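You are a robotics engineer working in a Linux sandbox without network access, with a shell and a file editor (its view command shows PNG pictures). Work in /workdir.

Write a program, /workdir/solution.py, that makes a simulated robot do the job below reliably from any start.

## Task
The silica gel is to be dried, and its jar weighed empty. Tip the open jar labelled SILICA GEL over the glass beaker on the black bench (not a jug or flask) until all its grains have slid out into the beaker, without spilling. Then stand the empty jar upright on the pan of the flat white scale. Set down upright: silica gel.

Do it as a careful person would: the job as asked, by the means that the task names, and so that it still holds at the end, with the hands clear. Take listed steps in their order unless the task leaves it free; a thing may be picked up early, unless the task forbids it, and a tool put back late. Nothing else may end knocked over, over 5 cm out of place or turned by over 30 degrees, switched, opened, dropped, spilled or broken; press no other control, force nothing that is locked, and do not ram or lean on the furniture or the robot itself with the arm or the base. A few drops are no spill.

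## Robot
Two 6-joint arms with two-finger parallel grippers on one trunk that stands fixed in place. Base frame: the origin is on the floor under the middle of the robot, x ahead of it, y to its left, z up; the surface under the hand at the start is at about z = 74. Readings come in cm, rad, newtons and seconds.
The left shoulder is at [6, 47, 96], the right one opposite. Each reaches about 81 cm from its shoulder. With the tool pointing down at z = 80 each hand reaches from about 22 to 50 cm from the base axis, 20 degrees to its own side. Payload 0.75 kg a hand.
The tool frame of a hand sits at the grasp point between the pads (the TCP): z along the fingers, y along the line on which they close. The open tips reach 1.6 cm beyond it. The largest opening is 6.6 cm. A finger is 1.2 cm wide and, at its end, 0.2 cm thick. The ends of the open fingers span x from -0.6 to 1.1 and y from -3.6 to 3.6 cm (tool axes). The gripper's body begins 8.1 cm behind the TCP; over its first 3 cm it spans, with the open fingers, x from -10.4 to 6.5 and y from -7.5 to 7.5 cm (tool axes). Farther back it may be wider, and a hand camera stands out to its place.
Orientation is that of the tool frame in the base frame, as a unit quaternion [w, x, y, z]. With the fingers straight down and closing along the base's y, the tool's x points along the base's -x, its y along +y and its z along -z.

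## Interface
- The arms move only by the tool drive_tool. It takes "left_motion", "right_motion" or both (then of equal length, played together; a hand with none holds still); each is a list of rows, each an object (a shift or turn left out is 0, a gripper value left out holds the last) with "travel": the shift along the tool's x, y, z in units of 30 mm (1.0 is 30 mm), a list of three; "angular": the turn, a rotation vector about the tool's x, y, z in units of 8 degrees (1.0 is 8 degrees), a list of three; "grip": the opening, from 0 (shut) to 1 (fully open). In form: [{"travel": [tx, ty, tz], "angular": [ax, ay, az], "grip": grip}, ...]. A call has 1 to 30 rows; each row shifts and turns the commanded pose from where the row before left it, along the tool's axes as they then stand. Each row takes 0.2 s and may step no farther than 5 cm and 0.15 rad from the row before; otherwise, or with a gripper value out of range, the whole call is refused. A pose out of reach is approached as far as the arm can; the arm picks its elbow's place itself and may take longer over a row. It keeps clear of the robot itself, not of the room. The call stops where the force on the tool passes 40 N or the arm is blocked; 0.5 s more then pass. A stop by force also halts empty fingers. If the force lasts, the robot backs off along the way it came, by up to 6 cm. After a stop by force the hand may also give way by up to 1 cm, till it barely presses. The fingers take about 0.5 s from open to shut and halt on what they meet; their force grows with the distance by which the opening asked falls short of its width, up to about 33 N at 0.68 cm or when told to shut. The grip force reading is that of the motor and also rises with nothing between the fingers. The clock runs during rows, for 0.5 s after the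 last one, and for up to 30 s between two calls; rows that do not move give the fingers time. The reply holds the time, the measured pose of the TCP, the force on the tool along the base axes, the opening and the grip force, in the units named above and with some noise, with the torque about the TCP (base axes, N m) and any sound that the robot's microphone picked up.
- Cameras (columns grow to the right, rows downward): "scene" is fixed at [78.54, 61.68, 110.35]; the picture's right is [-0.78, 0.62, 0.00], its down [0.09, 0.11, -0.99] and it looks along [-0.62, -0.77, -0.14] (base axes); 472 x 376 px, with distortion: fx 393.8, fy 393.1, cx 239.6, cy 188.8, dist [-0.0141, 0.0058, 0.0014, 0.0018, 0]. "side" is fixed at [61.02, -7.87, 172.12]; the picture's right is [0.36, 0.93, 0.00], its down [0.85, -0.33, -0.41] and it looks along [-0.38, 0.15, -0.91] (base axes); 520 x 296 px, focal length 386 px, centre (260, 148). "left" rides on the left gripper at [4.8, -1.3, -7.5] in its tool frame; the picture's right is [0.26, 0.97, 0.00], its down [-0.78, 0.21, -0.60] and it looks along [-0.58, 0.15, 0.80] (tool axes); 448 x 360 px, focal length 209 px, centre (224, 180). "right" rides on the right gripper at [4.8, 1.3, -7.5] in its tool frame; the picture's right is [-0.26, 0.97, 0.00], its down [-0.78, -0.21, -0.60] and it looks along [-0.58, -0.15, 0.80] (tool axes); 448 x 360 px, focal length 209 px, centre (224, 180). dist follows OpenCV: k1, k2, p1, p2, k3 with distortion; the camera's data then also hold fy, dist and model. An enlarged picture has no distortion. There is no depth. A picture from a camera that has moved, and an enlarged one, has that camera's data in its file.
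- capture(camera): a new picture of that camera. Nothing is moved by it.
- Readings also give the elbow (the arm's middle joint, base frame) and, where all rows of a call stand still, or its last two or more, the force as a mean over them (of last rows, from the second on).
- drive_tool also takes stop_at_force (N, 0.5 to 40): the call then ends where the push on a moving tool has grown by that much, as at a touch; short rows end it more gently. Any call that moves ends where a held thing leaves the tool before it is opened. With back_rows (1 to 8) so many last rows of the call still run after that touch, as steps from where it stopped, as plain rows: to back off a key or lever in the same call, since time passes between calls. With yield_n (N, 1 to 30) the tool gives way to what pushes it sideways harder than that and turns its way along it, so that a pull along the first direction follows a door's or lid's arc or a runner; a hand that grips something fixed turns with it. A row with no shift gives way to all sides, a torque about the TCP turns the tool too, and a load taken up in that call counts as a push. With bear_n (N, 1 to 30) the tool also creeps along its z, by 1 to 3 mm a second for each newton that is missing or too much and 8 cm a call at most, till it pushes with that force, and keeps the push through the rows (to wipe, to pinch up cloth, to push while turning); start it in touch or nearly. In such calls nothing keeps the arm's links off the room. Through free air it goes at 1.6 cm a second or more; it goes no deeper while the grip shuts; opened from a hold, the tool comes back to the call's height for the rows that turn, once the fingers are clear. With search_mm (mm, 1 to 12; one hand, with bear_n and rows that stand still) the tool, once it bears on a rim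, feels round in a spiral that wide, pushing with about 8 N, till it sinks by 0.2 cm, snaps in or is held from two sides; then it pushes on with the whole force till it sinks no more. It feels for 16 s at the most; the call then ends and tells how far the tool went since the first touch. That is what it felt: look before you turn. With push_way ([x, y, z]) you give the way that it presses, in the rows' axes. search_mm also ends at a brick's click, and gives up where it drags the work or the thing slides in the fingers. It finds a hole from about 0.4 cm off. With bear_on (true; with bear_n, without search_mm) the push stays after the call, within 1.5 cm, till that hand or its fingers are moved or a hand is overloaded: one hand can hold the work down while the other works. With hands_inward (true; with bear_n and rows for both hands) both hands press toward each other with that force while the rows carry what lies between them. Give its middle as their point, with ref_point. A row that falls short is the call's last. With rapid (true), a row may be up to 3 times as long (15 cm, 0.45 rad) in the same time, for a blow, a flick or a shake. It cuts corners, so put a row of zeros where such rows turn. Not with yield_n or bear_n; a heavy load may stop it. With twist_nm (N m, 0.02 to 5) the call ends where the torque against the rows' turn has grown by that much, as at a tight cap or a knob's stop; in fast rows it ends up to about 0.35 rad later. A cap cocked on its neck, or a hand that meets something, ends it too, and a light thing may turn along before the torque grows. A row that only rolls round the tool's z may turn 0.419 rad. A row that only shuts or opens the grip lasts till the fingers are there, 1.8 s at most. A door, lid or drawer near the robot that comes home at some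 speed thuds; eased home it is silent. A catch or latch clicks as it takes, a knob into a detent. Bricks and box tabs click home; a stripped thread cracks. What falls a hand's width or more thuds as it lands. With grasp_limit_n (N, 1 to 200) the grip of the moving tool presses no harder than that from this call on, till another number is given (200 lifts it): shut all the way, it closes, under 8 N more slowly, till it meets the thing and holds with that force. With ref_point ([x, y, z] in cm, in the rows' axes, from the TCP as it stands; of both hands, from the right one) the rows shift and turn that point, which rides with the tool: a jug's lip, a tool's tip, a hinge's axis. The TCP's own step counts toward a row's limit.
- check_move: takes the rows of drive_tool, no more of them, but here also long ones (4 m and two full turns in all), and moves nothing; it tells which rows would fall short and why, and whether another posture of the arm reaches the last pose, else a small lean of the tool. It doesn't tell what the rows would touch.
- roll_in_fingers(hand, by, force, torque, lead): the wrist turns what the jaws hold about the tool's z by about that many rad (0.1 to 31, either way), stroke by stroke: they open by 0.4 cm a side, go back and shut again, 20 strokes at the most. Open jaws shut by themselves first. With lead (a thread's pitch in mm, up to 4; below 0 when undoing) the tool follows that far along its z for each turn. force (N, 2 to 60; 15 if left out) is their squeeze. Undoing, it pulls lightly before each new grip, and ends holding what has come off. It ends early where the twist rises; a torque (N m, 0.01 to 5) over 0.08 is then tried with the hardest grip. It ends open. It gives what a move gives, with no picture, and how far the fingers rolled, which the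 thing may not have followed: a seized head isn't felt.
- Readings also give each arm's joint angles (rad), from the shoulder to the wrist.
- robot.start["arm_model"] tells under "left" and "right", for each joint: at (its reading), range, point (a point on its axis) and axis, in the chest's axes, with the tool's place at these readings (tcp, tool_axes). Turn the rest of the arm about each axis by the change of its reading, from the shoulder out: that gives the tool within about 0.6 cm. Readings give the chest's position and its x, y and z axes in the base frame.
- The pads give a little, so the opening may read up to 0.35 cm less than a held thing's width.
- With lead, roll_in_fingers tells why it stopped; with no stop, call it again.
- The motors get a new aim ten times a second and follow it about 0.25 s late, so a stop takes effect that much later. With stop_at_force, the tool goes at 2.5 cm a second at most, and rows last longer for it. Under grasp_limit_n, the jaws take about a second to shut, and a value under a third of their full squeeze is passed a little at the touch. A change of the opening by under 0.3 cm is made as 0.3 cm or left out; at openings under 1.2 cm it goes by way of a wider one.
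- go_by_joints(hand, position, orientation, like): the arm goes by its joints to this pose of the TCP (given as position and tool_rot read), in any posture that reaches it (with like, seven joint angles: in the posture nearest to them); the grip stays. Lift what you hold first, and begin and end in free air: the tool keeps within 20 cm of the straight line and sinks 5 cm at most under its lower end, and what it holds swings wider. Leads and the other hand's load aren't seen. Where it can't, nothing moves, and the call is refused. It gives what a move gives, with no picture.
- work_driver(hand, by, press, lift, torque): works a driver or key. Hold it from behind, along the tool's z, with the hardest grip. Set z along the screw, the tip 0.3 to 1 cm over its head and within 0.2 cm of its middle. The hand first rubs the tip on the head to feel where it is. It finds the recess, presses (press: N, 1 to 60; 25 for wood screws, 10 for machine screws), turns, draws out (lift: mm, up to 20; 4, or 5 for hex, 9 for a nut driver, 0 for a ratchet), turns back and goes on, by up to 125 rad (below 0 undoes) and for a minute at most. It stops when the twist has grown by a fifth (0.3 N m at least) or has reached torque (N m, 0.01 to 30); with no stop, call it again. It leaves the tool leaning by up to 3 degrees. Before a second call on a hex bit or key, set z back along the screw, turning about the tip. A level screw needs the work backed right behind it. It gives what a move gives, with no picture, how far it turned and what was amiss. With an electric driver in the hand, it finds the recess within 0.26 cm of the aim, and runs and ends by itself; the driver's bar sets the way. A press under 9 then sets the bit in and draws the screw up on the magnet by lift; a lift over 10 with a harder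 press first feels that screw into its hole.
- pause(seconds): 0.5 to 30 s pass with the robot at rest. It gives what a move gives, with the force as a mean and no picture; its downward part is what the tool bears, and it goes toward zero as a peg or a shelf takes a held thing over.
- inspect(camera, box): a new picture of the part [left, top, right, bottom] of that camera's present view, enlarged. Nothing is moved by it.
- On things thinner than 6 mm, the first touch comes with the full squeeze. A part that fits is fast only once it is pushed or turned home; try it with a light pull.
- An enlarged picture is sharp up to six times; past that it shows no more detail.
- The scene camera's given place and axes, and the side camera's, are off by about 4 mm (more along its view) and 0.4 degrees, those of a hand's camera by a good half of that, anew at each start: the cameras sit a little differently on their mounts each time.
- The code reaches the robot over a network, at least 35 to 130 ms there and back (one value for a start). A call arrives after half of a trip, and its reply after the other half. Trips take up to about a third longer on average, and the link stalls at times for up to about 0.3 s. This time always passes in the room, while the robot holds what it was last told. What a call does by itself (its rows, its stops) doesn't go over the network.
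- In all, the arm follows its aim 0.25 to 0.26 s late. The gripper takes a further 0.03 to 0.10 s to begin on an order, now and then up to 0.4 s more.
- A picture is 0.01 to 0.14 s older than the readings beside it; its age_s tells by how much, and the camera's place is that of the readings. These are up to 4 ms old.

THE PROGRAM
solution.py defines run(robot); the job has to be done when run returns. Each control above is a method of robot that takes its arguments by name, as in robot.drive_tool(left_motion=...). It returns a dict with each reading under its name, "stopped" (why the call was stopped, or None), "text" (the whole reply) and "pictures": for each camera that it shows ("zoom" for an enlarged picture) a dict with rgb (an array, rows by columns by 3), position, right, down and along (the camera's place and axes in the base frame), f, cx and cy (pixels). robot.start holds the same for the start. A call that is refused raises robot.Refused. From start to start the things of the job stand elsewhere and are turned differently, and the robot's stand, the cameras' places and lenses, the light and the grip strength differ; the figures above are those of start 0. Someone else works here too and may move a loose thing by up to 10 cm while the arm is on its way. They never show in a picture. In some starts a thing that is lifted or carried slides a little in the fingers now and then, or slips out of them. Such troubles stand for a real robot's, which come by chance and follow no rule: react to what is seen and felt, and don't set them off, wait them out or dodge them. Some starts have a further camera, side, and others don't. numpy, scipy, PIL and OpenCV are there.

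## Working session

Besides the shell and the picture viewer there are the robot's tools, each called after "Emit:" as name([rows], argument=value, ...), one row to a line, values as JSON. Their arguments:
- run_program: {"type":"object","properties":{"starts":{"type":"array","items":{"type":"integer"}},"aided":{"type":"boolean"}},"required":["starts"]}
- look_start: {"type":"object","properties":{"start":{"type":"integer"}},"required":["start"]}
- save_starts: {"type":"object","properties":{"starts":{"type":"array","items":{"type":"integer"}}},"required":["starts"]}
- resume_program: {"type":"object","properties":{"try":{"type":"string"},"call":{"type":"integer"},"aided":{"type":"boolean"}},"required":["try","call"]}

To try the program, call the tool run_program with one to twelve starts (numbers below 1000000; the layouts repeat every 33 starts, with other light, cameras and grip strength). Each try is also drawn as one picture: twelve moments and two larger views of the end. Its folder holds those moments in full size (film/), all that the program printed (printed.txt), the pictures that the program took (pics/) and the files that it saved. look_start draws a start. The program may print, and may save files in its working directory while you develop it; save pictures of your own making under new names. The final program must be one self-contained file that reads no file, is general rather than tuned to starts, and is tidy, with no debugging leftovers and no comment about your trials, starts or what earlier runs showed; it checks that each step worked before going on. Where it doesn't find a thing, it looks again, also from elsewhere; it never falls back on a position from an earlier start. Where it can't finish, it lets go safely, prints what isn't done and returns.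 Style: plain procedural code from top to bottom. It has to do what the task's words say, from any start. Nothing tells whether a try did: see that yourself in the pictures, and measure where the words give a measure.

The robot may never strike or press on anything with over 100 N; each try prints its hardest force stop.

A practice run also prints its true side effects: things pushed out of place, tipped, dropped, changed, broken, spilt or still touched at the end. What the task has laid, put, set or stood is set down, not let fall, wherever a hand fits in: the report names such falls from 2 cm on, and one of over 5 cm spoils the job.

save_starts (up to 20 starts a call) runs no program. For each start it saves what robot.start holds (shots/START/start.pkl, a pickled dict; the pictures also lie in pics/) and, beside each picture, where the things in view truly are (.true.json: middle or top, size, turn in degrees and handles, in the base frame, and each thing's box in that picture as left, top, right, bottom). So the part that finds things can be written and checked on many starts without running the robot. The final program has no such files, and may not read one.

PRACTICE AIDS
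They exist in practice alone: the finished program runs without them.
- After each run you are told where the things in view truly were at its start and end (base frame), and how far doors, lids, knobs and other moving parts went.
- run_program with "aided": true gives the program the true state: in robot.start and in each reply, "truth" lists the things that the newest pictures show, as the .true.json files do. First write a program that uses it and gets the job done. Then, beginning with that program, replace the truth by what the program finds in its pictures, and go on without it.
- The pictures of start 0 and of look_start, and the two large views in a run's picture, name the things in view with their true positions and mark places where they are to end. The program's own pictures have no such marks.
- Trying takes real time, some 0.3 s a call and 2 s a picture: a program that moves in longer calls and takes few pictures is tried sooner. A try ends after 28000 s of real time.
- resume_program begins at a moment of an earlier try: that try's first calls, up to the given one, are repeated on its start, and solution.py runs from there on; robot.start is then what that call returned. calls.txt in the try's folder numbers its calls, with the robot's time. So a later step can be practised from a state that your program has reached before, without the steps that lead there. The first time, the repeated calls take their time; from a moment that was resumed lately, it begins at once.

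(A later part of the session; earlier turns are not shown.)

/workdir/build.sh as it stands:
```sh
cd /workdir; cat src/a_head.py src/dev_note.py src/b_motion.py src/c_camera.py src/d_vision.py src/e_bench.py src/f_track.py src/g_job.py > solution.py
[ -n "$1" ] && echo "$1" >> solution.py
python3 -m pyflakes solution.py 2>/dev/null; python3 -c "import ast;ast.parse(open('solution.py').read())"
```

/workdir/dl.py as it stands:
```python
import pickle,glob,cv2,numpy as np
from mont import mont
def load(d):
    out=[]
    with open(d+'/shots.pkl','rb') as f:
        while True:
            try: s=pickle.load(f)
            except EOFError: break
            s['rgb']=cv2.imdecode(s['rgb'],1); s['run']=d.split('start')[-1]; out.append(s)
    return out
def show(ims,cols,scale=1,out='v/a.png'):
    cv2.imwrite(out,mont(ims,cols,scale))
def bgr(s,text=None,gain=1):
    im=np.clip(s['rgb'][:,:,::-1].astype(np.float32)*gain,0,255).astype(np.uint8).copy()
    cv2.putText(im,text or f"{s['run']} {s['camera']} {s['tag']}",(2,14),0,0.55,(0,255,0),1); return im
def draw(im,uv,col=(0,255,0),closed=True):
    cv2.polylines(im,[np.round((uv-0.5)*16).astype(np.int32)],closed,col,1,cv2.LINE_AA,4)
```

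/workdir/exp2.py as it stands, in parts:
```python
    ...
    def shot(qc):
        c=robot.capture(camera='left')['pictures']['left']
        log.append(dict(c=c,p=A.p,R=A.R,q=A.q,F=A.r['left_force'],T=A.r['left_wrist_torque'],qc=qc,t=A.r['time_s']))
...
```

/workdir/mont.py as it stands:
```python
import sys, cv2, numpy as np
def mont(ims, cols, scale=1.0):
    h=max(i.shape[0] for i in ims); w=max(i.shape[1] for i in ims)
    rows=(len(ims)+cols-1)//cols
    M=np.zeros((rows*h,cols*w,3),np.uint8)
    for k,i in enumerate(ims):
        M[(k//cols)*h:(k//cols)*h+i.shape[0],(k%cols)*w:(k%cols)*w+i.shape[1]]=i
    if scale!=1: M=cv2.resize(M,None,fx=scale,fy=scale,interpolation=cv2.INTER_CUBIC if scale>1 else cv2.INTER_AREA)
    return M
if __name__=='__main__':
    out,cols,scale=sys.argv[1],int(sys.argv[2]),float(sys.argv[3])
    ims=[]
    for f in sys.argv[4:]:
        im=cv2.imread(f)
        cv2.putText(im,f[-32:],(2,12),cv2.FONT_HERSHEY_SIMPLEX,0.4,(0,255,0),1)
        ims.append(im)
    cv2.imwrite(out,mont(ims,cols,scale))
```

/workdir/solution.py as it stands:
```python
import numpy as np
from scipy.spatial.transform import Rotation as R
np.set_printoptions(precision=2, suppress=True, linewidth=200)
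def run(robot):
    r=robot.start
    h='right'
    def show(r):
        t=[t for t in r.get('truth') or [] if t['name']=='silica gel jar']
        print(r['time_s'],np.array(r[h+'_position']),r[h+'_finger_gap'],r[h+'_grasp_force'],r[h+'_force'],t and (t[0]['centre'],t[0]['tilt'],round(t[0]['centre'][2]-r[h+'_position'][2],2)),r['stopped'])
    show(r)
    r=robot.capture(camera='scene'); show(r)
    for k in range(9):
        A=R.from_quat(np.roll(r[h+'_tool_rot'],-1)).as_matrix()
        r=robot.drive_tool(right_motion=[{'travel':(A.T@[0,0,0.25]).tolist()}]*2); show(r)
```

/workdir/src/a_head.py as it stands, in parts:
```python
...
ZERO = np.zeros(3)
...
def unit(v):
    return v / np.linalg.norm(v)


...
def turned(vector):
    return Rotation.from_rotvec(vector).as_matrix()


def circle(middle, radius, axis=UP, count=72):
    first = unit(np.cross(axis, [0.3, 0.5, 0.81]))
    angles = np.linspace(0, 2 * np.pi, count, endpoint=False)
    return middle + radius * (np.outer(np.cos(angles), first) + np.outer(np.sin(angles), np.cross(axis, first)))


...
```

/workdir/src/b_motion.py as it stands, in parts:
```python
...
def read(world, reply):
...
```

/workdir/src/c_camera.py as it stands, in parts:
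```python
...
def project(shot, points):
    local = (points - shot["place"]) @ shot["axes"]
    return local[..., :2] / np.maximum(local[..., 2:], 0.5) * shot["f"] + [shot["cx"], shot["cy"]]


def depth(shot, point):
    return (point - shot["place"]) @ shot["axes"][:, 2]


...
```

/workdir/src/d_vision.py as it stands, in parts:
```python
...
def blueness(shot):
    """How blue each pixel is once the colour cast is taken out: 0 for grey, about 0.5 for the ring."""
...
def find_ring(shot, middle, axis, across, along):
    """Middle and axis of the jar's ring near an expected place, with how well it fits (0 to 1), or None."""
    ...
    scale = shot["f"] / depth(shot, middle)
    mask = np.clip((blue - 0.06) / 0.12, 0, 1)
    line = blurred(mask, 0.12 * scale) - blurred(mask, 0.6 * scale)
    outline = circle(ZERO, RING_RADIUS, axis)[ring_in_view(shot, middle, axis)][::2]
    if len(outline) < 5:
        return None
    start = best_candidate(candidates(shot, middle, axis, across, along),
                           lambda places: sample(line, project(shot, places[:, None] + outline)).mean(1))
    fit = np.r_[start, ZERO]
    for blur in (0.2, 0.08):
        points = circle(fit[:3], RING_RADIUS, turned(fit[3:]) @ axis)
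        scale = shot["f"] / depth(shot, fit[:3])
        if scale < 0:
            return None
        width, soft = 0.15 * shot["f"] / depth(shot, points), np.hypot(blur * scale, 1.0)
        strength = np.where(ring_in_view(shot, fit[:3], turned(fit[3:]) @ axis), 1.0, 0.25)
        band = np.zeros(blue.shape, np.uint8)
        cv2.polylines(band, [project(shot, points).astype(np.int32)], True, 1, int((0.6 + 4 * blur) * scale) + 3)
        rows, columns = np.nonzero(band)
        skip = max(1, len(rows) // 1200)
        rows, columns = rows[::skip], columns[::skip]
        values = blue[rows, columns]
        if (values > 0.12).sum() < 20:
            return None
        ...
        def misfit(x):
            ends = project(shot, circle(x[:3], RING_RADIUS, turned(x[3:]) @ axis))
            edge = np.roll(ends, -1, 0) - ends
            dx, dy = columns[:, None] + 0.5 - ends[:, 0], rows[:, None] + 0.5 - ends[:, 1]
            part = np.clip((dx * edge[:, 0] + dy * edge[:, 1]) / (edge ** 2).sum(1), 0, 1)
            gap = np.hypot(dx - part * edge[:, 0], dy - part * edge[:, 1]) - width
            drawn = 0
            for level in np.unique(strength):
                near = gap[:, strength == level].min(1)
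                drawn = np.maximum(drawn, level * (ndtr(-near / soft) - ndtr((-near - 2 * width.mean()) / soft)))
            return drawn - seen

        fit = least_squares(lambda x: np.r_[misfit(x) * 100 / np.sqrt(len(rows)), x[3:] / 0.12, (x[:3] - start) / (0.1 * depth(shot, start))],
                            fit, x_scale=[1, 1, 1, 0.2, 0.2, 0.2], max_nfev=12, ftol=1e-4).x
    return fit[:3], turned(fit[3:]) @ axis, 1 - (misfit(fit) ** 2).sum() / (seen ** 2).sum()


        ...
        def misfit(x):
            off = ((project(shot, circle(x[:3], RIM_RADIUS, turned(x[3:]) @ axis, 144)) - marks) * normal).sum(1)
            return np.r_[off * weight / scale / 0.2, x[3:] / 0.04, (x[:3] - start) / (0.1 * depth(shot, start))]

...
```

Emit:
resume_program(try="014_start10", call=57, aided=true)

```text
start 10: the program crashed; ended at 33 s after 1 calls; force stops 0; side effects: gel jar is still touched; picture: runs/016_start10/film.png
truly, at the start (base frame, cm): silica gel jar middle [53.6, -9.2, 78.6], turned 88.0 degrees; lab beaker middle [50.6, 5.1, 78.7], turned 90.0 degrees; bench scale pan top [37.3, -22.0, 75.8], turned -90.0 degrees; bench scale middle [35.5, -22.0, 74.9], turned -90.0 degrees; bench scale tare button middle [26.9, -27.5, 75.9], slid to -0.0 (shut 0.0, open 0.2); soapy water tray middle [52.8, -25.0, 76.1], turned -90.0 degrees; slit foam collar middle [71.5, -23.6, 90.7]; foam pad middle [71.2, -23.4, 88.2]; ultrasonic cleaner lid middle [71.2, -24.6, 86.7], turned to -0.0 degrees (shut 0.0, open 100.0); lab thermometer middle [26.0, 25.0, 74.5], turned -90.0 degrees; measuring jug middle [59.0, -50.0, 81.2], turned -70.0 degrees; ultrasonic cleaner start key middle [70.4, -14.3, 81.5], slid to -0.0 (shut 0.0, open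 0.2); ultrasonic cleaner middle [72.1, -24.4, 80.2], turned -91.0 degrees
truly, at the end (base frame, cm): silica gel jar middle [53.6, -9.1, 78.7], turned 88.0 degrees; lab beaker middle [50.6, 5.1, 78.7], turned 90.0 degrees; bench scale pan top [37.3, -22.0, 75.8], turned -90.0 degrees; soapy water tray middle [52.8, -25.0, 76.1], turned -90.0 degrees; ultrasonic cleaner start key middle [70.4, -14.3, 81.5], slid to -0.0 (shut 0.0, open 0.2); spare lead plug middle [73.4, -10.8, 74.8], turned -90.0 degrees; method sheet middle [73.4, 0.4, 74.0], its own corners [[60.7, 9.7, 74.0], [60.5, -8.5, 74.0], [86.2, -8.9, 74.0], [86.4, 9.3, 74.0]], 100% lying open; bench scale middle [35.5, -22.0, 74.9], turned -90.0 degrees; ultrasonic cleaner middle [72.1, -24.4, 80.2], turned -91.0 degrees; foam pad middle [71.2, -23.4, 88.2]; ultrasonic cleaner lid middle [71.2, -24.6, 86.7], turned to -0.0 degrees (shut 0.0, open 100.0); slit foam collar middle [71.5, -23.6, 90.7]; marker pen middle [60.5, 17.5, 74.9], turned -82.0 degrees; steel ferrule middle [80.5, -0.3, 74.4], turned -90.0 degrees; spare valve knob middle [80.3, 8.2, 75.5], turned to -0.0 degrees (shut 0.0, open 180.0); tied mains lead middle [85.7, -9.4, 74.8]
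truly, parts that move: bench scale tare button slides from 0 (shut) to 2 (open) mm: -0 at the start, -0 to -0 on the way, -0 at the end; ultrasonic cleaner lid turns from 0 (shut) to 100 (open) degrees: -0 at the start, -0 to -0 on the way, -0 at the end; ultrasonic cleaner start key slides from 0 (shut) to 2 (open) mm: -0 at the start, -0 to -0 on the way, -0 at the end; front organiser lid turns from 0 (shut) to 100 (open) degrees: -0 at the start, -0 to -0 on the way, -0 at the end; second organiser lid turns from 0 (shut) to 100 (open) degrees: -0 at the start, -0 to -0 on the way, -0 at the end; spare valve knob turns from 0 (shut) to 180 (open) degrees: -0 at the start, -0 to -0 on the way, -0 at the end
32.9 [54.   -9.26 77.95] 5.77 23.3 [-4.3, -4.6, 6.1] ([53.6, -9.1, 78.7], 0, 0.75) None
Traceback (most recent call last):
  File "solution.py", line 11, in run
    r=robot.capture(camera='scene'); show(r)
                                     ~~~~^^^
  File "solution.py", line 9, in show
    print(r['time_s'],np.array(r[h+'_position']),r[h+'_finger_gap'],r[h+'_grasp_force'],r[h+'_force'],t and (t[0]['centre'],t[0]['tilt'],round(t[0]['centre'][2]-r[h+'_position'][2],2)),r['stopped'])
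          ~^^^^^^^^^^
KeyError: 'time_s'
```

```bash
cd /workdir; sed -i "s/r=robot.capture(camera='scene'); show(r)/robot.capture(camera='scene')/" solution.py
```

```text
(no output)
```

Emit:
resume_program(try="014_start31", call=101, aided=true)

```text
start 31: the program ran to its end; ended at 71 s after 10 calls; force stops 0; side effects: gel jar is still touched; picture: runs/017_start31/film.png
truly, at the start (base frame, cm): silica gel jar middle [44.2, -0.2, 78.6], turned 96.0 degrees; lab beaker middle [46.8, 8.8, 78.7], turned 175.0 degrees; bench scale pan top [32.3, -17.0, 75.8], turned -90.0 degrees; bench scale middle [30.5, -17.0, 74.9], turned -90.0 degrees; bench scale tare button middle [21.9, -22.5, 75.9], slid to -0.0 (shut 0.0, open 0.2); soapy water tray middle [47.8, -20.0, 76.1], turned -90.0 degrees; slit foam collar middle [66.5, -18.7, 90.7]; lab thermometer middle [21.0, 30.0, 74.5], turned -90.0 degrees; foam pad middle [66.2, -18.4, 88.2]; ultrasonic cleaner lid middle [66.2, -19.6, 86.7], turned to -0.0 degrees (shut 0.0, open 100.0); ultrasonic cleaner start key middle [65.4, -9.3, 81.5], slid to -0.0 (shut 0.0, open 0.2)
truly, at the end (base frame, cm): silica gel jar middle [45.3, 1.3, 89.7], turned 96.0 degrees; lab beaker middle [46.8, 8.9, 78.7], turned 175.0 degrees; bench scale pan top [32.3, -17.0, 75.8], turned -90.0 degrees; ultrasonic cleaner start key middle [65.4, -9.3, 81.5], slid to -0.0 (shut 0.0, open 0.2); soapy water tray middle [47.8, -20.0, 76.1], turned -90.0 degrees; bench scale middle [30.5, -17.0, 74.9], turned -90.0 degrees; marker pen middle [55.5, 22.5, 74.9], turned -82.0 degrees; method sheet middle [68.4, 5.4, 74.0], its own corners [[55.7, 14.7, 74.0], [55.5, -3.5, 74.0], [81.2, -3.9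, 74.0], [81.4, 14.3, 74.0]], 100% lying open; foam pad middle [66.2, -18.4, 88.2]; spare lead plug middle [68.4, -5.8, 74.8], turned -90.0 degrees; slit foam collar middle [66.5, -18.7, 90.7]; ultrasonic cleaner lid middle [66.2, -19.6, 86.7], turned to -0.0 degrees (shut 0.0, open 100.0); ultrasonic cleaner middle [67.1, -19.4, 80.2], turned -92.0 degrees; steel ferrule middle [75.5, 4.7, 74.4], turned -90.0 degrees; spare valve knob middle [75.3, 13.2, 75.5], turned to -0.0 degrees (shut 0.0, open 180.0); bench scale tare button middle [21.9, -22.5, 75.9], slid to -0.0 (shut 0.0, open 0.2)
truly, parts that move: bench scale tare button slides from 0 (shut) to 2 (open) mm: -0 at the start, -0 to -0 on the way, -0 at the end; ultrasonic cleaner lid turns from 0 (shut) to 100 (open) degrees: -0 at the start, -0 to -0 on the way, -0 at the end; ultrasonic cleaner start key slides from 0 (shut) to 2 (open) mm: -0 at the start, -0 to -0 on the way, -0 at the end; spare valve knob turns from 0 (shut) to 180 (open) degrees: -0 at the start, -0 to -0 on the way, -0 at the end
61.9 [45.65  1.65 78.25] 5.83 32.5 [-5.9, -5.8, 7.6] ([45.8, 1.7, 78.7], 0, 0.45) None
63.0 [45.5   1.57 78.24] 5.83 31.8 [8.9, 9.5, -9.0] ([45.6, 1.6, 78.7], 1, 0.46) None
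64.0 [45.38  1.35 79.04] 5.83 31.9 [8.6, 8.6, -12.5] ([45.5, 1.4, 79.5], 1, 0.46) None
65.0 [45.45  1.47 80.64] 5.83 32.1 [8.8, 9.3, -11.9] ([45.6, 1.5, 81.1], 1, 0.46) None
66.0 [45.43  1.45 82.08] 5.83 32.0 [9.7, 10.3, -12.3] ([45.5, 1.5, 82.5], 1, 0.42) None
67.0 [45.38  1.4  83.65] 5.83 32.3 [9.8, 10.3, -11.0] ([45.5, 1.5, 84.1], 1, 0.45) None
68.0 [45.33  1.37 85.1 ] 5.83 31.7 [10.1, 10.7, -10.8] ([45.4, 1.4, 85.5], 1, 0.4) None
69.0 [45.33  1.34 86.57] 5.83 31.6 [9.9, 9.8, -10.8] ([45.4, 1.4, 87.0], 2, 0.43) None
70.1 [45.27  1.29 87.87] 5.83 32.1 [5.8, 5.5, -9.8] ([45.3, 1.4, 88.3], 2, 0.43) None
71.1 [45.23  1.24 89.27] 5.83 32.0 [4.3, 2.5, -9.9] ([45.3, 1.3, 89.7], 2, 0.43) None
```

Emit:
resume_program(try="014_start10", call=57, aided=true)

```text
start 10: the program ran to its end; ended at 42 s after 10 calls; force stops 0; side effects: gel jar is still touched; picture: runs/018_start10/film.png
truly, at the start (base frame, cm): silica gel jar middle [53.6, -9.2, 78.6], turned 88.0 degrees; lab beaker middle [50.6, 5.1, 78.7], turned 90.0 degrees; bench scale pan top [37.3, -22.0, 75.8], turned -90.0 degrees; bench scale middle [35.5, -22.0, 74.9], turned -90.0 degrees; bench scale tare button middle [26.9, -27.5, 75.9], slid to -0.0 (shut 0.0, open 0.2); soapy water tray middle [52.8, -25.0, 76.1], turned -90.0 degrees; slit foam collar middle [71.5, -23.6, 90.7]; foam pad middle [71.2, -23.4, 88.2]; ultrasonic cleaner lid middle [71.2, -24.6, 86.7], turned to -0.0 degrees (shut 0.0, open 100.0); lab thermometer middle [26.0, 25.0, 74.5], turned -90.0 degrees; measuring jug middle [59.0, -50.0, 81.2], turned -70.0 degrees; ultrasonic cleaner start key middle [70.4, -14.3, 81.5], slid to -0.0 (shut 0.0, open 0.2); ultrasonic cleaner middle [72.1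, -24.4, 80.2], turned -91.0 degrees
truly, at the end (base frame, cm): silica gel jar middle [53.1, -9.6, 89.7], turned 88.0 degrees; lab beaker middle [50.6, 5.1, 78.7], turned 90.0 degrees; bench scale pan top [37.3, -22.0, 75.8], turned -90.0 degrees; ultrasonic cleaner start key middle [70.4, -14.3, 81.5], slid to -0.0 (shut 0.0, open 0.2); soapy water tray middle [52.8, -25.0, 76.1], turned -90.0 degrees; foam pad middle [71.2, -23.4, 88.2]; slit foam collar middle [71.5, -23.6, 90.7]; ultrasonic cleaner lid middle [71.2, -24.6, 86.7], turned to -0.0 degrees (shut 0.0, open 100.0); spare lead plug middle [73.4, -10.8, 74.8], turned -90.0 degrees; bench scale middle [35.5, -22.0, 74.9], turned -90.0 degrees; ultrasonic cleaner middle [72.1, -24.4, 80.2], turned -91.0 degrees; method sheet middle [73.4, 0.4, 74.0], its own corners [[60.7, 9.7, 74.0], [60.5, -8.5, 74.0], [86.2, -8.9, 74.0], [86.4, 9.3, 74.0]], 100% lying open; marker pen middle [60.5, 17.5, 74.9], turned -82.0 degrees; steel ferrule middle [80.5, -0.3, 74.4], turned -90.0 degrees; bench scale tare button middle [26.9, -27.5, 75.9], slid to -0.0 (shut 0.0, open 0.2); spare valve knob middle [80.3, 8.2, 75.5], turned to -0.0 degrees (shut 0.0, open 180.0)
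truly, parts that move: bench scale tare button slides from 0 (shut) to 2 (open) mm: -0 at the start, -0 to -0 on the way, -0 at the end; ultrasonic cleaner lid turns from 0 (shut) to 100 (open) degrees: -0 at the start, -0 to -0 on the way, -0 at the end; ultrasonic cleaner start key slides from 0 (shut) to 2 (open) mm: -0 at the start, -0 to -0 on the way, -0 at the end; spare valve knob turns from 0 (shut) to 180 (open) degrees: -0 at the start, -0 to -0 on the way, -0 at the end
32.9 [54.   -9.26 77.95] 5.77 23.3 [-4.3, -4.6, 6.1] ([53.6, -9.1, 78.7], 0, 0.75) None
34.0 [53.84 -9.45 77.96] 5.77 23.4 [10.2, 12.0, -8.1] ([53.5, -9.2, 78.7], 1, 0.74) None
35.0 [53.65 -9.67 78.72] 5.77 23.5 [10.3, 11.8, -10.3] ([53.3, -9.5, 79.4], 2, 0.68) None
35.9 [53.66 -9.64 80.24] 5.77 23.8 [11.6, 12.9, -10.7] ([53.3, -9.5, 80.9], 2, 0.66) None
36.9 [53.65 -9.6  81.73] 5.77 24.1 [11.1, 12.1, -10.1] ([53.3, -9.4, 82.4], 2, 0.67) None
37.9 [53.65 -9.6  83.32] 5.77 23.8 [12.1, 12.4, -10.3] ([53.2, -9.4, 84.0], 2, 0.68) None
38.9 [53.64 -9.55 84.82] 5.77 23.6 [11.9, 14.0, -9.6] ([53.3, -9.4, 85.5], 2, 0.68) None
39.9 [53.56 -9.57 86.3 ] 5.77 22.8 [11.0, 13.5, -8.7] ([53.2, -9.4, 87.0], 2, 0.7) None
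40.8 [53.54 -9.61 87.62] 5.77 23.1 [8.4, 9.5, -9.5] ([53.1, -9.5, 88.3], 2, 0.68) None
41.8 [53.48 -9.66 89.01] 5.77 23.2 [5.5, 5.4, -8.7] ([53.1, -9.6, 89.7], 2, 0.69) None
```

```bash
cd /workdir; sed -i "s/for k in range(9):/for k in range(1):/; s/\[0,0,0.25\]).tolist()}\]\*2/[0,0,0.4]).tolist()}]*12/" solution.py; tail -3 solution.py
```

```text
    for k in range(1):
        A=R.from_quat(np.roll(r[h+'_tool_rot'],-1)).as_matrix()
        r=robot.drive_tool(right_motion=[{'travel':(A.T@[0,0,0.4]).tolist()}]*12); show(r)
```

Emit:
resume_program(try="014_start31", call=101, aided=true)

```text
start 31: the program ran to its end; ended at 65 s after 2 calls; force stops 0; side effects: gel jar is still touched; picture: runs/019_start31/film.png
truly, at the start (base frame, cm): silica gel jar middle [44.2, -0.2, 78.6], turned 96.0 degrees; lab beaker middle [46.8, 8.8, 78.7], turned 175.0 degrees; bench scale pan top [32.3, -17.0, 75.8], turned -90.0 degrees; bench scale middle [30.5, -17.0, 74.9], turned -90.0 degrees; bench scale tare button middle [21.9, -22.5, 75.9], slid to -0.0 (shut 0.0, open 0.2); soapy water tray middle [47.8, -20.0, 76.1], turned -90.0 degrees; slit foam collar middle [66.5, -18.7, 90.7]; lab thermometer middle [21.0, 30.0, 74.5], turned -90.0 degrees; foam pad middle [66.2, -18.4, 88.2]; ultrasonic cleaner lid middle [66.2, -19.6, 86.7], turned to -0.0 degrees (shut 0.0, open 100.0); ultrasonic cleaner start key middle [65.4, -9.3, 81.5], slid to -0.0 (shut 0.0, open 0.2)
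truly, at the end (base frame, cm): silica gel jar middle [45.5, 1.5, 90.4], turned 96.0 degrees; lab beaker middle [46.8, 8.9, 78.7], turned 175.0 degrees; bench scale pan top [32.3, -17.0, 75.8], turned -90.0 degrees; ultrasonic cleaner start key middle [65.4, -9.3, 81.5], slid to -0.0 (shut 0.0, open 0.2); soapy water tray middle [47.8, -20.0, 76.1], turned -90.0 degrees; marker pen middle [55.5, 22.5, 74.9], turned -82.0 degrees; bench scale middle [30.5, -17.0, 74.9], turned -90.0 degrees; method sheet middle [68.4, 5.4, 74.0], its own corners [[55.7, 14.7, 74.0], [55.5, -3.5, 74.0], [81.2, -3.9, 74.0], [81.4, 14.3, 74.0]], 100% lying open; foam pad middle [66.2, -18.4, 88.2]; slit foam collar middle [66.5, -18.7, 90.7]; spare lead plug middle [68.4, -5.8, 74.8], turned -90.0 degrees; ultrasonic cleaner lid middle [66.2, -19.6, 86.7], turned to -0.0 degrees (shut 0.0, open 100.0); ultrasonic cleaner middle [67.1, -19.4, 80.2], turned -92.0 degrees; steel ferrule middle [75.5, 4.7, 74.4], turned -90.0 degrees; spare valve knob middle [75.3, 13.2, 75.5], turned to -0.0 degrees (shut 0.0, open 180.0); bench scale tare button middle [21.9, -22.5, 75.9], slid to -0.0 (shut 0.0, open 0.2)
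truly, parts that move: bench scale tare button slides from 0 (shut) to 2 (open) mm: -0 at the start, -0 to -0 on the way, -0 at the end; ultrasonic cleaner lid turns from 0 (shut) to 100 (open) degrees: -0 at the start, -0 to -0 on the way, -0 at the end; ultrasonic cleaner start key slides from 0 (shut) to 2 (open) mm: -0 at the start, -0 to -0 on the way, -0 at the end; spare valve knob turns from 0 (shut) to 180 (open) degrees: -0 at the start, -0 to -0 on the way, -0 at the end
61.9 [45.65  1.65 78.25] 5.83 32.5 [-5.9, -5.8, 7.6] ([45.8, 1.7, 78.7], 0, 0.45) None
65.0 [45.43  1.45 89.99] 5.83 31.8 [2.0, 1.4, -8.1] ([45.5, 1.5, 90.4], 2, 0.41) None
```

Emit:
resume_program(try="014_start10", call=57, aided=true)

```text
start 10: the program ran to its end; ended at 36 s after 2 calls; force stops 0; side effects: gel jar is still touched; picture: runs/020_start10/film.png
truly, at the start (base frame, cm): silica gel jar middle [53.6, -9.2, 78.6], turned 88.0 degrees; lab beaker middle [50.6, 5.1, 78.7], turned 90.0 degrees; bench scale pan top [37.3, -22.0, 75.8], turned -90.0 degrees; bench scale middle [35.5, -22.0, 74.9], turned -90.0 degrees; bench scale tare button middle [26.9, -27.5, 75.9], slid to -0.0 (shut 0.0, open 0.2); soapy water tray middle [52.8, -25.0, 76.1], turned -90.0 degrees; slit foam collar middle [71.5, -23.6, 90.7]; foam pad middle [71.2, -23.4, 88.2]; ultrasonic cleaner lid middle [71.2, -24.6, 86.7], turned to -0.0 degrees (shut 0.0, open 100.0); lab thermometer middle [26.0, 25.0, 74.5], turned -90.0 degrees; measuring jug middle [59.0, -50.0, 81.2], turned -70.0 degrees; ultrasonic cleaner start key middle [70.4, -14.3, 81.5], slid to -0.0 (shut 0.0, open 0.2); ultrasonic cleaner middle [72.1, -24.4, 80.2], turned -91.0 degrees
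truly, at the end (base frame, cm): silica gel jar middle [53.2, -9.4, 90.4], turned 88.0 degrees; lab beaker middle [50.6, 5.1, 78.7], turned 90.0 degrees; bench scale pan top [37.3, -22.0, 75.8], turned -90.0 degrees; ultrasonic cleaner start key middle [70.4, -14.3, 81.5], slid to -0.0 (shut 0.0, open 0.2); soapy water tray middle [52.8, -25.0, 76.1], turned -90.0 degrees; foam pad middle [71.2, -23.4, 88.2]; slit foam collar middle [71.5, -23.6, 90.7]; ultrasonic cleaner lid middle [71.2, -24.6, 86.7], turned to -0.0 degrees (shut 0.0, open 100.0); spare lead plug middle [73.4, -10.8, 74.8], turned -90.0 degrees; bench scale middle [35.5, -22.0, 74.9], turned -90.0 degrees; ultrasonic cleaner middle [72.1, -24.4, 80.2], turned -91.0 degrees; method sheet middle [73.4, 0.4, 74.0], its own corners [[60.7, 9.7, 74.0], [60.5, -8.5, 74.0], [86.2, -8.9, 74.0], [86.4, 9.3, 74.0]], 100% lying open; marker pen middle [60.5, 17.5, 74.9], turned -82.0 degrees; steel ferrule middle [80.5, -0.3, 74.4], turned -90.0 degrees; bench scale tare button middle [26.9, -27.5, 75.9], slid to -0.0 (shut 0.0, open 0.2); spare valve knob middle [80.3, 8.2, 75.5], turned to -0.0 degrees (shut 0.0, open 180.0)
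truly, parts that move: bench scale tare button slides from 0 (shut) to 2 (open) mm: -0 at the start, -0 to -0 on the way, -0 at the end; ultrasonic cleaner lid turns from 0 (shut) to 100 (open) degrees: -0 at the start, -0 to -0 on the way, -0 at the end; ultrasonic cleaner start key slides from 0 (shut) to 2 (open) mm: -0 at the start, -0 to -0 on the way, -0 at the end; spare valve knob turns from 0 (shut) to 180 (open) degrees: -0 at the start, -0 to -0 on the way, -0 at the end
32.9 [54.   -9.26 77.95] 5.77 23.3 [-4.3, -4.6, 6.1] ([53.6, -9.1, 78.7], 0, 0.75) None
36.0 [53.61 -9.55 89.72] 5.77 23.4 [0.4, -1.3, -8.2] ([53.2, -9.4, 90.4], 2, 0.68) None
```

Emit:
resume_program(try="014_start10", call=58, aided=true)

```text
start 10: the program ran to its end; ended at 36 s after 1 calls; force stops 0; side effects: gel jar is still touched; picture: runs/021_start10/film.png
truly, at the start (base frame, cm): silica gel jar middle [53.6, -9.2, 78.6], turned 88.0 degrees; lab beaker middle [50.6, 5.1, 78.7], turned 90.0 degrees; bench scale pan top [37.3, -22.0, 75.8], turned -90.0 degrees; bench scale middle [35.5, -22.0, 74.9], turned -90.0 degrees; bench scale tare button middle [26.9, -27.5, 75.9], slid to -0.0 (shut 0.0, open 0.2); soapy water tray middle [52.8, -25.0, 76.1], turned -90.0 degrees; slit foam collar middle [71.5, -23.6, 90.7]; foam pad middle [71.2, -23.4, 88.2]; ultrasonic cleaner lid middle [71.2, -24.6, 86.7], turned to -0.0 degrees (shut 0.0, open 100.0); lab thermometer middle [26.0, 25.0, 74.5], turned -90.0 degrees; measuring jug middle [59.0, -50.0, 81.2], turned -70.0 degrees; ultrasonic cleaner start key middle [70.4, -14.3, 81.5], slid to -0.0 (shut 0.0, open 0.2); ultrasonic cleaner middle [72.1, -24.4, 80.2], turned -91.0 degrees
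truly, at the end (base frame, cm): silica gel jar middle [53.4, -9.1, 90.1], turned 88.0 degrees; lab beaker middle [50.6, 5.1, 78.7], turned 90.0 degrees; bench scale pan top [37.3, -22.0, 75.8], turned -90.0 degrees; ultrasonic cleaner start key middle [70.4, -14.3, 81.5], slid to -0.0 (shut 0.0, open 0.2); soapy water tray middle [52.8, -25.0, 76.1], turned -90.0 degrees; foam pad middle [71.2, -23.4, 88.2]; slit foam collar middle [71.5, -23.6, 90.7]; ultrasonic cleaner lid middle [71.2, -24.6, 86.7], turned to -0.0 degrees (shut 0.0, open 100.0); spare lead plug middle [73.4, -10.8, 74.8], turned -90.0 degrees; bench scale middle [35.5, -22.0, 74.9], turned -90.0 degrees; ultrasonic cleaner middle [72.1, -24.4, 80.2], turned -91.0 degrees; method sheet middle [73.4, 0.4, 74.0], its own corners [[60.7, 9.7, 74.0], [60.5, -8.5, 74.0], [86.2, -8.9, 74.0], [86.4, 9.3, 74.0]], 100% lying open; marker pen middle [60.5, 17.5, 74.9], turned -82.0 degrees; steel ferrule middle [80.5, -0.3, 74.4], turned -90.0 degrees; bench scale tare button middle [26.9, -27.5, 75.9], slid to -0.0 (shut 0.0, open 0.2); spare valve knob middle [80.3, 8.2, 75.5], turned to -0.0 degrees (shut 0.0, open 180.0)
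truly, parts that move: bench scale tare button slides from 0 (shut) to 2 (open) mm: -0 at the start, -0 to -0 on the way, -0 at the end; ultrasonic cleaner lid turns from 0 (shut) to 100 (open) degrees: -0 at the start, -0 to -0 on the way, -0 at the end; ultrasonic cleaner start key slides from 0 (shut) to 2 (open) mm: -0 at the start, -0 to -0 on the way, -0 at the end; spare valve knob turns from 0 (shut) to 180 (open) degrees: -0 at the start, -0 to -0 on the way, -0 at the end
36.1 [53.81 -9.2  89.5 ] 5.77 23.9 [10.2, 11.6, -7.8] ([53.4, -9.1, 90.1], 1, 0.6) None
```

```bash
cd /workdir; sh build.sh; cat > evring.py <<'E'
from dl import *
import importlib.util,sys,re,time,warnings
from multiprocessing import Pool
sp=importlib.util.spec_from_file_location('sol','solution.py'); M=importlib.util.module_from_spec(sp); sp.loader.exec_module(M)
def gauge(d):
    out=[]
    for l in open(d+'/log.txt'):
        m=re.match(r' *([\d.]+) += beaker ([234]) .*ERR \[(.*?)\]',l)
        if m:
            e=np.array(m[3].split(),float)
            if np.linalg.norm(e)<1.3: out.append((float(m[1]),e*[1,1,0]))
    return out
def job(d):
    G=gauge(d); rows=[]
    for k,s in enumerate(load(d)):
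        if s['tag'] not in sys.argv[2].split(','): continue
        t=s['truth'].get('silica gel jar')
        if t is None or s['across']>9: continue
        g=min(G,key=lambda x:abs(x[0]-s['t']))[1]
        true=np.array(t['centre'])+3.05*s['axis']+g
        t0=time.time()
        wide=s['tag']=='held' and np.linalg.norm(true-s['middle'])>2
        f=M.find_ring(s,s['middle'],s['axis'],s['across'],5 if wide else s['along'])
        own=s['camera'] in M.HANDS and np.linalg.norm(true-s['place'])<13
        r=dict(d=d,k=k,cam='own' if own else 'other' if s['camera'] in M.HANDS else s['camera'],t=s['t'],tilt=t['tilt'],f=f,dt=time.time()-t0,far=np.linalg.norm(true-s['place']))
        if f:
            ray=M.unit(true-s['place']); e=f[0]-true
            r.update(rng=e@ray,lat=np.linalg.norm(e-(e@ray)*ray),dtilt=np.degrees(np.arccos(f[1][2]))-t['tilt'])
        rows.append(r)
    return rows
if __name__=='__main__':
    with Pool(2) as p: R=sum(p.map(job,sorted(glob.glob(sys.argv[1]))),[])
    pickle.dump(R,open('ev.pkl','wb'))
    for cam in ('own','other','scene','side'):
        A=[r for r in R if r['cam']==cam]; B=[r for r in A if r['f'] and r['f'][2]>0.68]
        if not B: continue
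        lat=np.array([r['lat'] for r in B]); rng=np.array([abs(r['rng'])/(0.12+0.012*r['far']) for r in B]); dt=np.abs([r['dtilt'] for r in B])
        print(cam,len(A),'ok',len(B),'lat',np.percentile(lat,[50,90,97,100]),'rng/sig',np.percentile(rng,[50,90,97,100]),'tilt',np.percentile(dt,[50,90,97,100]),'bad',((lat>0.9)|(rng>3.5)|(dt>9)).sum(),'s',round(np.mean([r['dt'] for r in A]),2))
E
OMP_NUM_THREADS=1 python3 evring.py 'runs/014_*' held
```

```text
own 148 ok 147 lat [0.3  0.49 0.58 0.74] rng/sig [0.95 4.57 7.32 9.11] tilt [ 1.11  4.74  7.46 11.41] bad 24 s 0.35
other 148 ok 73 lat [0.25 0.65 1.16 2.14] rng/sig [ 0.42  1.14 14.22 17.44] tilt [ 0.43  2.03  8.93 10.72] bad 9 s 0.17
scene 148 ok 116 lat [0.23 0.39 0.62 0.94] rng/sig [ 0.3   3.36  9.17 17.01] tilt [0.5  2.7  5.63 7.05] bad 11 s 0.25
side 147 ok 77 lat [0.27 0.53 1.66 2.49] rng/sig [ 0.37  0.89 44.85 77.64] tilt [ 1.59  3.67  6.38 13.94] bad 6 s 0.3
```

```bash
cd /workdir; cat > evshow.py <<'E'
from dl import *
import importlib.util,sys
sp=importlib.util.spec_from_file_location('sol','solution.py'); M=importlib.util.module_from_spec(sp); sp.loader.exec_module(M)
R=pickle.load(open('ev.pkl','rb'))
B=[r for r in R if r['f'] and r['f'][2]>0.68 and (r['lat']>0.9 or abs(r['rng'])/(0.12+0.012*r['far'])>3.5 or abs(r['dtilt'])>9)]
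own=[r for r in B if r['cam']=='own']; oth=[r for r in B if r['cam']!='own']
B=own[::max(1,len(own)//10)][:10]+oth[::max(1,len(oth)//10)][:10]
C={}; ims=[]
for r in B:
    if r['d'] not in C: C[r['d']]=load(r['d'])
    s=C[r['d']][r['k']]; im=bgr(s,' ',1.2); f=r['f']
    draw(im,M.project(s,M.circle(f[0],2.39,f[1])))
    im=cv2.resize(im,(280,224)); cv2.putText(im,f"{s['run']} {r['t']:.0f} {r['cam']} q{f[2]:.2f} r{r['rng']:.1f} l{r['lat']:.1f} t{r['dtilt']:.0f}",(2,14),0,0.42,(0,0,255),1); ims.append(im)
show(ims,5)
E
python3 evshow.py
```

```text
(no output)
```

View /workdir/v/a.png

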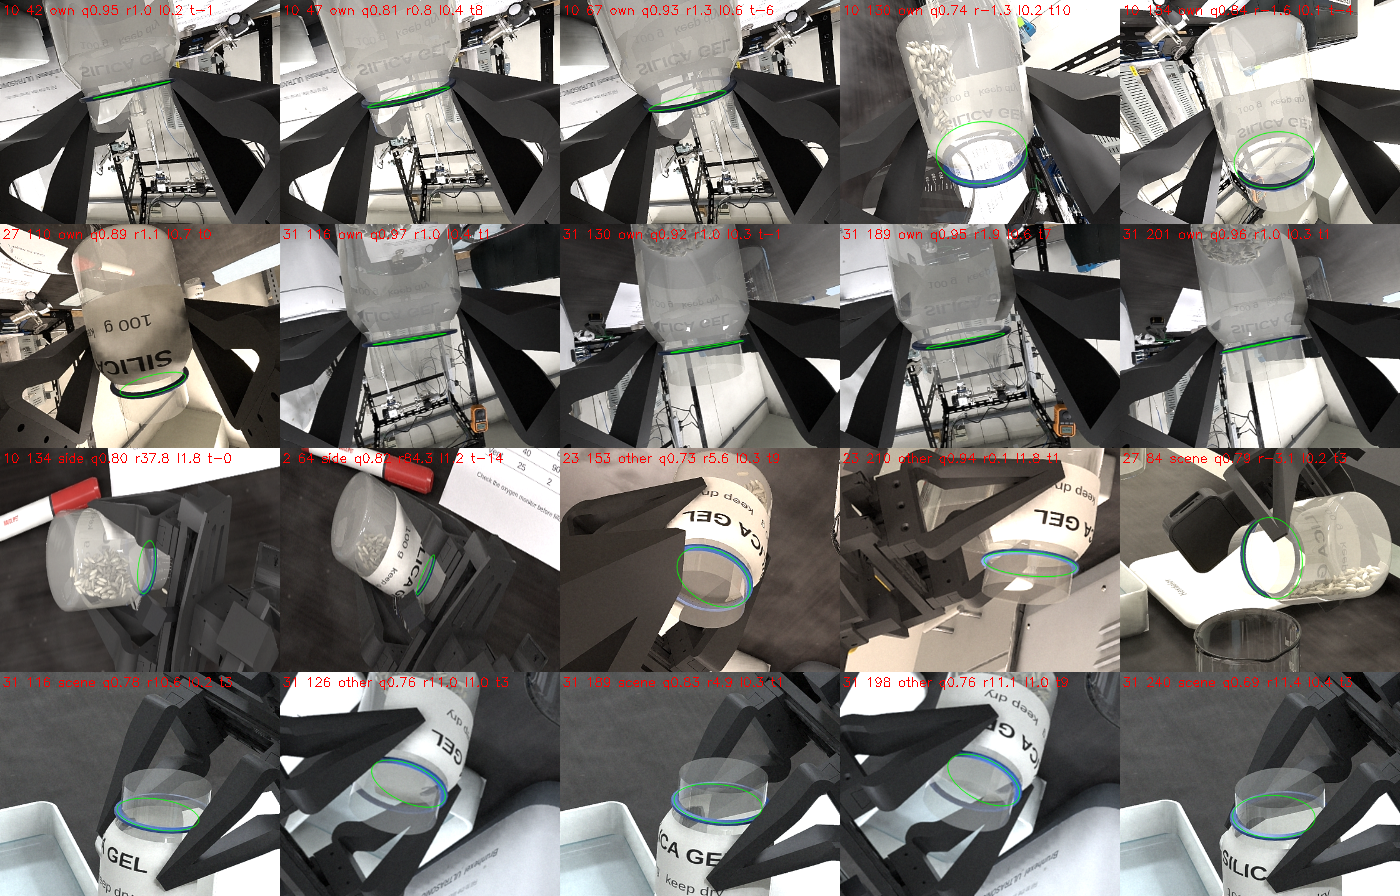

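```bash
cd /workdir; python3 - <<'E'
p='src/d_vision.py'; s=open(p).read()
s=s.replace("""    fit = np.r_[start, ZERO]
    for blur in (0.2, 0.08):""","""    fit = np.r_[start, ZERO]
    # Where the picture is dark, a finger may hide the ring.
    grey = shot["rgb"].max(2)
    open_view = np.where(grey < P[0] * np.percentile(grey, 95), P[1], 1.0)
    for blur in (0.2, 0.08):""")
s=s.replace("""            return drawn - seen
""","""            return (drawn - seen) * np.where(drawn > seen, open_view[rows, columns], 1)
""")
s=s.replace("""np.r_[misfit(x) * 100 / np.sqrt(len(rows)), x[3:] / 0.12, (x[:3] - start) / (0.1 * depth(shot, start))]""","""np.r_[misfit(x) * P[2] / np.sqrt(len(rows)), x[3:] / 0.12, (x[:3] - start) / (P[3] + P[4] * depth(shot, start))]""")
s="import os\nP=eval(os.environ.get('P','[0.45,0.3,100,0,0.1]'))\n"+s
open(p,'w').write(s)
E
sh build.sh; for P in "[0.45,0.3,100,0,0.1]" "[0.45,0.3,30,0.5,0.02]" "[0.45,0.15,50,0.5,0.02]"; do echo $P; P=$P OMP_NUM_THREADS=1 python3 evring.py 'runs/014_*' held; done
```

```text
[0.45,0.3,100,0,0.1]
own 148 ok 147 lat [0.27 0.48 0.56 0.79] rng/sig [0.88 4.32 7.16 8.86] tilt [ 0.87  4.76  6.83 12.14] bad 22 s 0.34
other 148 ok 82 lat [0.26 0.51 0.8  2.15] rng/sig [ 0.43  1.84  3.63 12.17] tilt [0.43 1.22 2.53 8.88] bad 5 s 0.17
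scene 148 ok 126 lat [0.24 0.36 0.45 0.65] rng/sig [0.3  1.29 3.5  9.06] tilt [0.44 2.9  4.07 7.4 ] bad 4 s 0.24
side 147 ok 107 lat [0.3  0.69 1.02 2.51] rng/sig [ 0.43 16.32 24.33 31.97] tilt [1.6  4.2  5.83 9.01] bad 22 s 0.3
[0.45,0.3,30,0.5,0.02]
own 148 ok 148 lat [0.27 0.55 0.67 0.8 ] rng/sig [ 0.92  7.58 11.09 16.84] tilt [0.9  3.24 6.43 8.71] bad 24 s 0.3
other 148 ok 81 lat [0.24 0.53 0.67 2.16] rng/sig [0.46 1.26 4.4  5.18] tilt [0.42 1.18 2.09 4.14] bad 7 s 0.15
scene 148 ok 126 lat [0.25 0.36 0.46 0.65] rng/sig [0.37 1.34 3.   3.85] tilt [0.45 2.28 3.85 6.45] bad 2 s 0.22
side 147 ok 99 lat [0.27 0.46 0.58 2.41] rng/sig [0.34 1.85 3.59 4.07] tilt [0.97 2.38 4.   8.87] bad 5 s 0.26
[0.45,0.15,50,0.5,0.02]
own 148 ok 148 lat [0.28 0.48 0.6  0.73] rng/sig [ 0.91  5.6   7.85 12.35] tilt [0.95 3.56 6.57 8.3 ] bad 19 s 0.3
other 148 ok 81 lat [0.25 0.52 0.69 2.15] rng/sig [0.41 1.16 3.51 5.37] tilt [0.4  1.23 2.26 4.91] bad 5 s 0.15
scene 148 ok 130 lat [0.25 0.37 0.5  0.65] rng/sig [0.32 1.23 2.75 5.14] tilt [0.49 2.61 4.64 6.82] bad 2 s 0.21
side 147 ok 114 lat [0.29 0.47 0.64 2.52] rng/sig [0.41 2.75 3.54 4.04] tilt [1.44 3.57 5.38 9.49] bad 6 s 0.25
```

```bash
cd /workdir; python3 - <<'E'
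import pickle,numpy as np
R=pickle.load(open('ev.pkl','rb'))
for r in R:
    if r['cam']=='own' and abs(r['rng'])>0.6: print(r['d'][-2:],r['t'],r['tilt'],'q%.2f r%.1f l%.1f t%.0f far%.1f'%(r['f'][2],r['rng'],r['lat'],r['dtilt'],r['far']),end=' | ')
E
cat > t.py <<'E'
from dl import *
import importlib.util,sys
sp=importlib.util.spec_from_file_location('sol','solution.py'); M=importlib.util.module_from_spec(sp); sp.loader.exec_module(M)
R=pickle.load(open('ev.pkl','rb'))
B=[r for r in R if r['cam']=='own' and abs(r['rng'])>0.8]
B=B[::max(1,len(B)//6)][:6]; ims=[]
for r in B:
    s=load(r['d'])[r['k']]; f=r['f']; uv=M.project(s,M.circle(f[0],2.39,f[1])); c=uv.mean(0).astype(int)
    im=np.clip(255*(s['rgb'][:,:,::-1]/255.)**0.55,0,255).astype(np.uint8).copy(); b=cv2.cvtColor(np.clip(M.blueness(s)*500,0,255).astype(np.uint8),cv2.COLOR_GRAY2BGR)
    draw(b,uv)
    for x in (im,b): ims.append(cv2.resize(cv2.getRectSubPix(x,(200,110),(float(c[0]),float(c[1]))),None,fx=1.7,fy=1.7))
show(ims,4)
E
python3 t.py
```

```text
10 41.5 6 q0.99 r1.3 l0.2 t-1 far8.1 | 10 53.7 4 q0.97 r1.5 l0.6 t1 far7.8 | 10 66.7 9 q0.95 r1.5 l0.6 t-6 far7.6 | 10 69.6 11 q0.94 r0.6 l0.5 t-7 far7.5 | 10 129.7 110 q0.86 r-0.8 l0.4 t4 far9.4 | 10 134.1 126 q0.86 r-1.2 l0.3 t8 far9.7 | 10 154.3 9 q0.83 r-1.5 l0.1 t-5 far10.1 | 14 51.9 91 q0.94 r-0.6 l0.4 t1 far9.9 | 14 61.9 130 q0.83 r-0.8 l0.3 t5 far9.7 | 31 64.9 3 q0.96 r1.8 l0.4 t6 far8.7 | 31 115.8 12 q0.99 r1.7 l0.4 t1 far8.5 | 31 115.8 12 q0.99 r2.6 l0.6 t1 far7.9 | 31 125.8 4 q0.96 r0.7 l0.1 t-1 far7.9 | 31 129.5 3 q0.98 r1.3 l0.3 t-1 far7.9 | 31 188.6 10 q0.98 r2.0 l0.7 t6 far8.8 | 31 188.6 10 q0.98 r2.1 l0.6 t7 far8.0 | 31 198.4 1 q0.99 r1.5 l0.5 t1 far8.1 | 31 201.0 0 q0.99 r1.2 l0.4 t1 far8.2 | 31 240.5 3 q0.96 r1.7 l0.6 t8 far8.5 | 31 256.3 98 q0.97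 r2.3 l0.2 t-3 far7.7 | 31 264.2 2 q0.99 r1.7 l0.5 t-1 far8.0 | 31 267.5 2 q0.99 r1.2 l0.6 t-0 far8.1 | 31 274.6 3 q0.99 r1.0 l0.5 t-1 far8.0 | 31 278.6 3 q0.99 r1.0 l0.4 t-1 far8.1 | 
```

View /workdir/v/a.png

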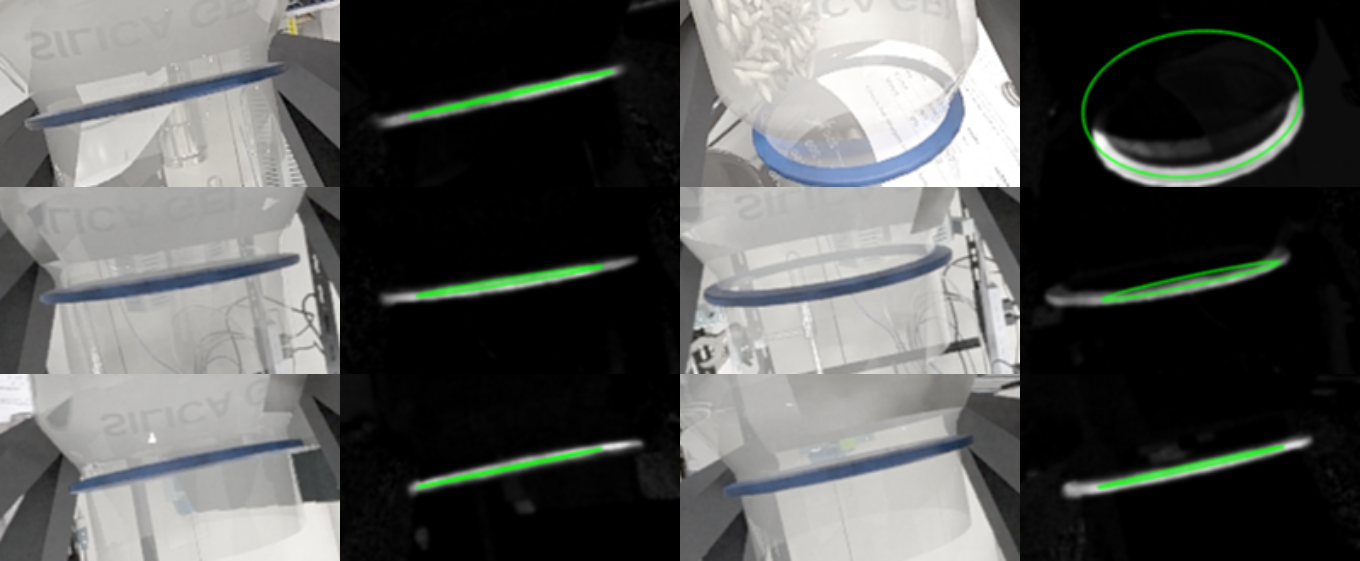

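```bash
cd /workdir; python3 - <<'E'
p='src/d_vision.py'; s=open(p).read()
s=s.replace("""        width, soft = 0.15 * shot["f"] / depth(shot, points), np.hypot(blur * scale, 1.0)
""","""        flat = np.cross(points - shot["place"], np.roll(points, -1, 0) - points)
        flat = flat @ turned(fit[3:]) @ axis / np.linalg.norm(flat, axis=1)
        width, soft = (P[5] + (P[6] - P[5]) * flat ** 2) * shot["f"] / depth(shot, points), np.hypot(blur * scale, 1.0)
""")
s=s.replace("""            drawn = 0
            for level in np.unique(strength):
                near = gap[:, strength == level].min(1)
                drawn = np.maximum(drawn, level * (ndtr(-near / soft) - ndtr((-near - 2 * width.mean()) / soft)))
""","""            drawn = 0
            for level in np.unique(strength):
                nearest = np.where(strength == level, gap, np.inf).argmin(1)
                near = gap[np.arange(len(gap)), nearest]
                drawn = np.maximum(drawn, level * (ndtr(-near / soft) - ndtr((-near - 2 * width[nearest]) / soft)))
""")
open(p,'w').write(s)
E
sh build.sh; for P in "[0.45,0.2,50,0.5,0.02,0.15,0.15]" "[0.45,0.2,50,0.5,0.02,0.17,0.10]" "[0.45,0.2,50,0.5,0.02,0.2,0.11]" ; do echo $P; P=$P OMP_NUM_THREADS=1 python3 evring.py 'runs/014_*' held; done
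```

```text
[0.45,0.2,50,0.5,0.02,0.15,0.15]
own 148 ok 148 lat [0.28 0.48 0.61 0.73] rng/sig [ 0.9   5.59  7.73 12.46] tilt [0.97 3.68 6.4  8.09] bad 19 s 0.33
other 148 ok 81 lat [0.25 0.52 0.68 2.15] rng/sig [0.4  1.16 3.63 5.06] tilt [0.46 1.1  2.2  4.03] bad 5 s 0.17
scene 148 ok 130 lat [0.25 0.37 0.5  0.65] rng/sig [0.32 1.19 2.73 5.02] tilt [0.46 2.8  4.92 6.66] bad 2 s 0.23
side 147 ok 110 lat [0.28 0.47 0.66 2.51] rng/sig [0.37 2.44 3.6  4.08] tilt [1.44 3.45 5.08 9.82] bad 8 s 0.27
[0.45,0.2,50,0.5,0.02,0.17,0.10]
own 148 ok 148 lat [0.28 0.49 0.6  0.74] rng/sig [ 0.87  5.41  8.11 12.07] tilt [0.87 3.82 5.65 7.68] bad 22 s 0.32
other 148 ok 81 lat [0.25 0.51 0.66 2.17] rng/sig [0.47 1.25 3.06 4.37] tilt [0.44 1.25 1.83 3.99] bad 3 s 0.17
scene 148 ok 130 lat [0.25 0.38 0.5  0.65] rng/sig [0.35 1.16 2.85 4.52] tilt [0.45 1.84 4.55 5.7 ] bad 2 s 0.24
side 147 ok 116 lat [0.28 0.46 0.64 2.56] rng/sig [0.35 2.79 3.63 4.1 ] tilt [1.27 3.33 4.69 9.81] bad 7 s 0.28
[0.45,0.2,50,0.5,0.02,0.2,0.11]
own 148 ok 148 lat [0.28 0.53 0.62 0.77] rng/sig [ 0.86  5.91  9.23 13.5 ] tilt [0.95 3.8  5.99 7.69] bad 20 s 0.33
other 148 ok 81 lat [0.24 0.51 0.66 2.16] rng/sig [0.54 1.53 3.26 4.14] tilt [0.51 1.77 3.38 4.2 ] bad 4 s 0.18
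scene 148 ok 130 lat [0.25 0.38 0.47 0.67] rng/sig [0.5  1.39 3.   5.16] tilt [0.44 2.25 4.86 6.39] bad 2 s 0.26
side 147 ok 116 lat [0.28 0.48 0.64 2.58] rng/sig [0.38 2.96 3.75 4.2 ] tilt [1.49 3.49 5.3  8.38] bad 8 s 0.3
```

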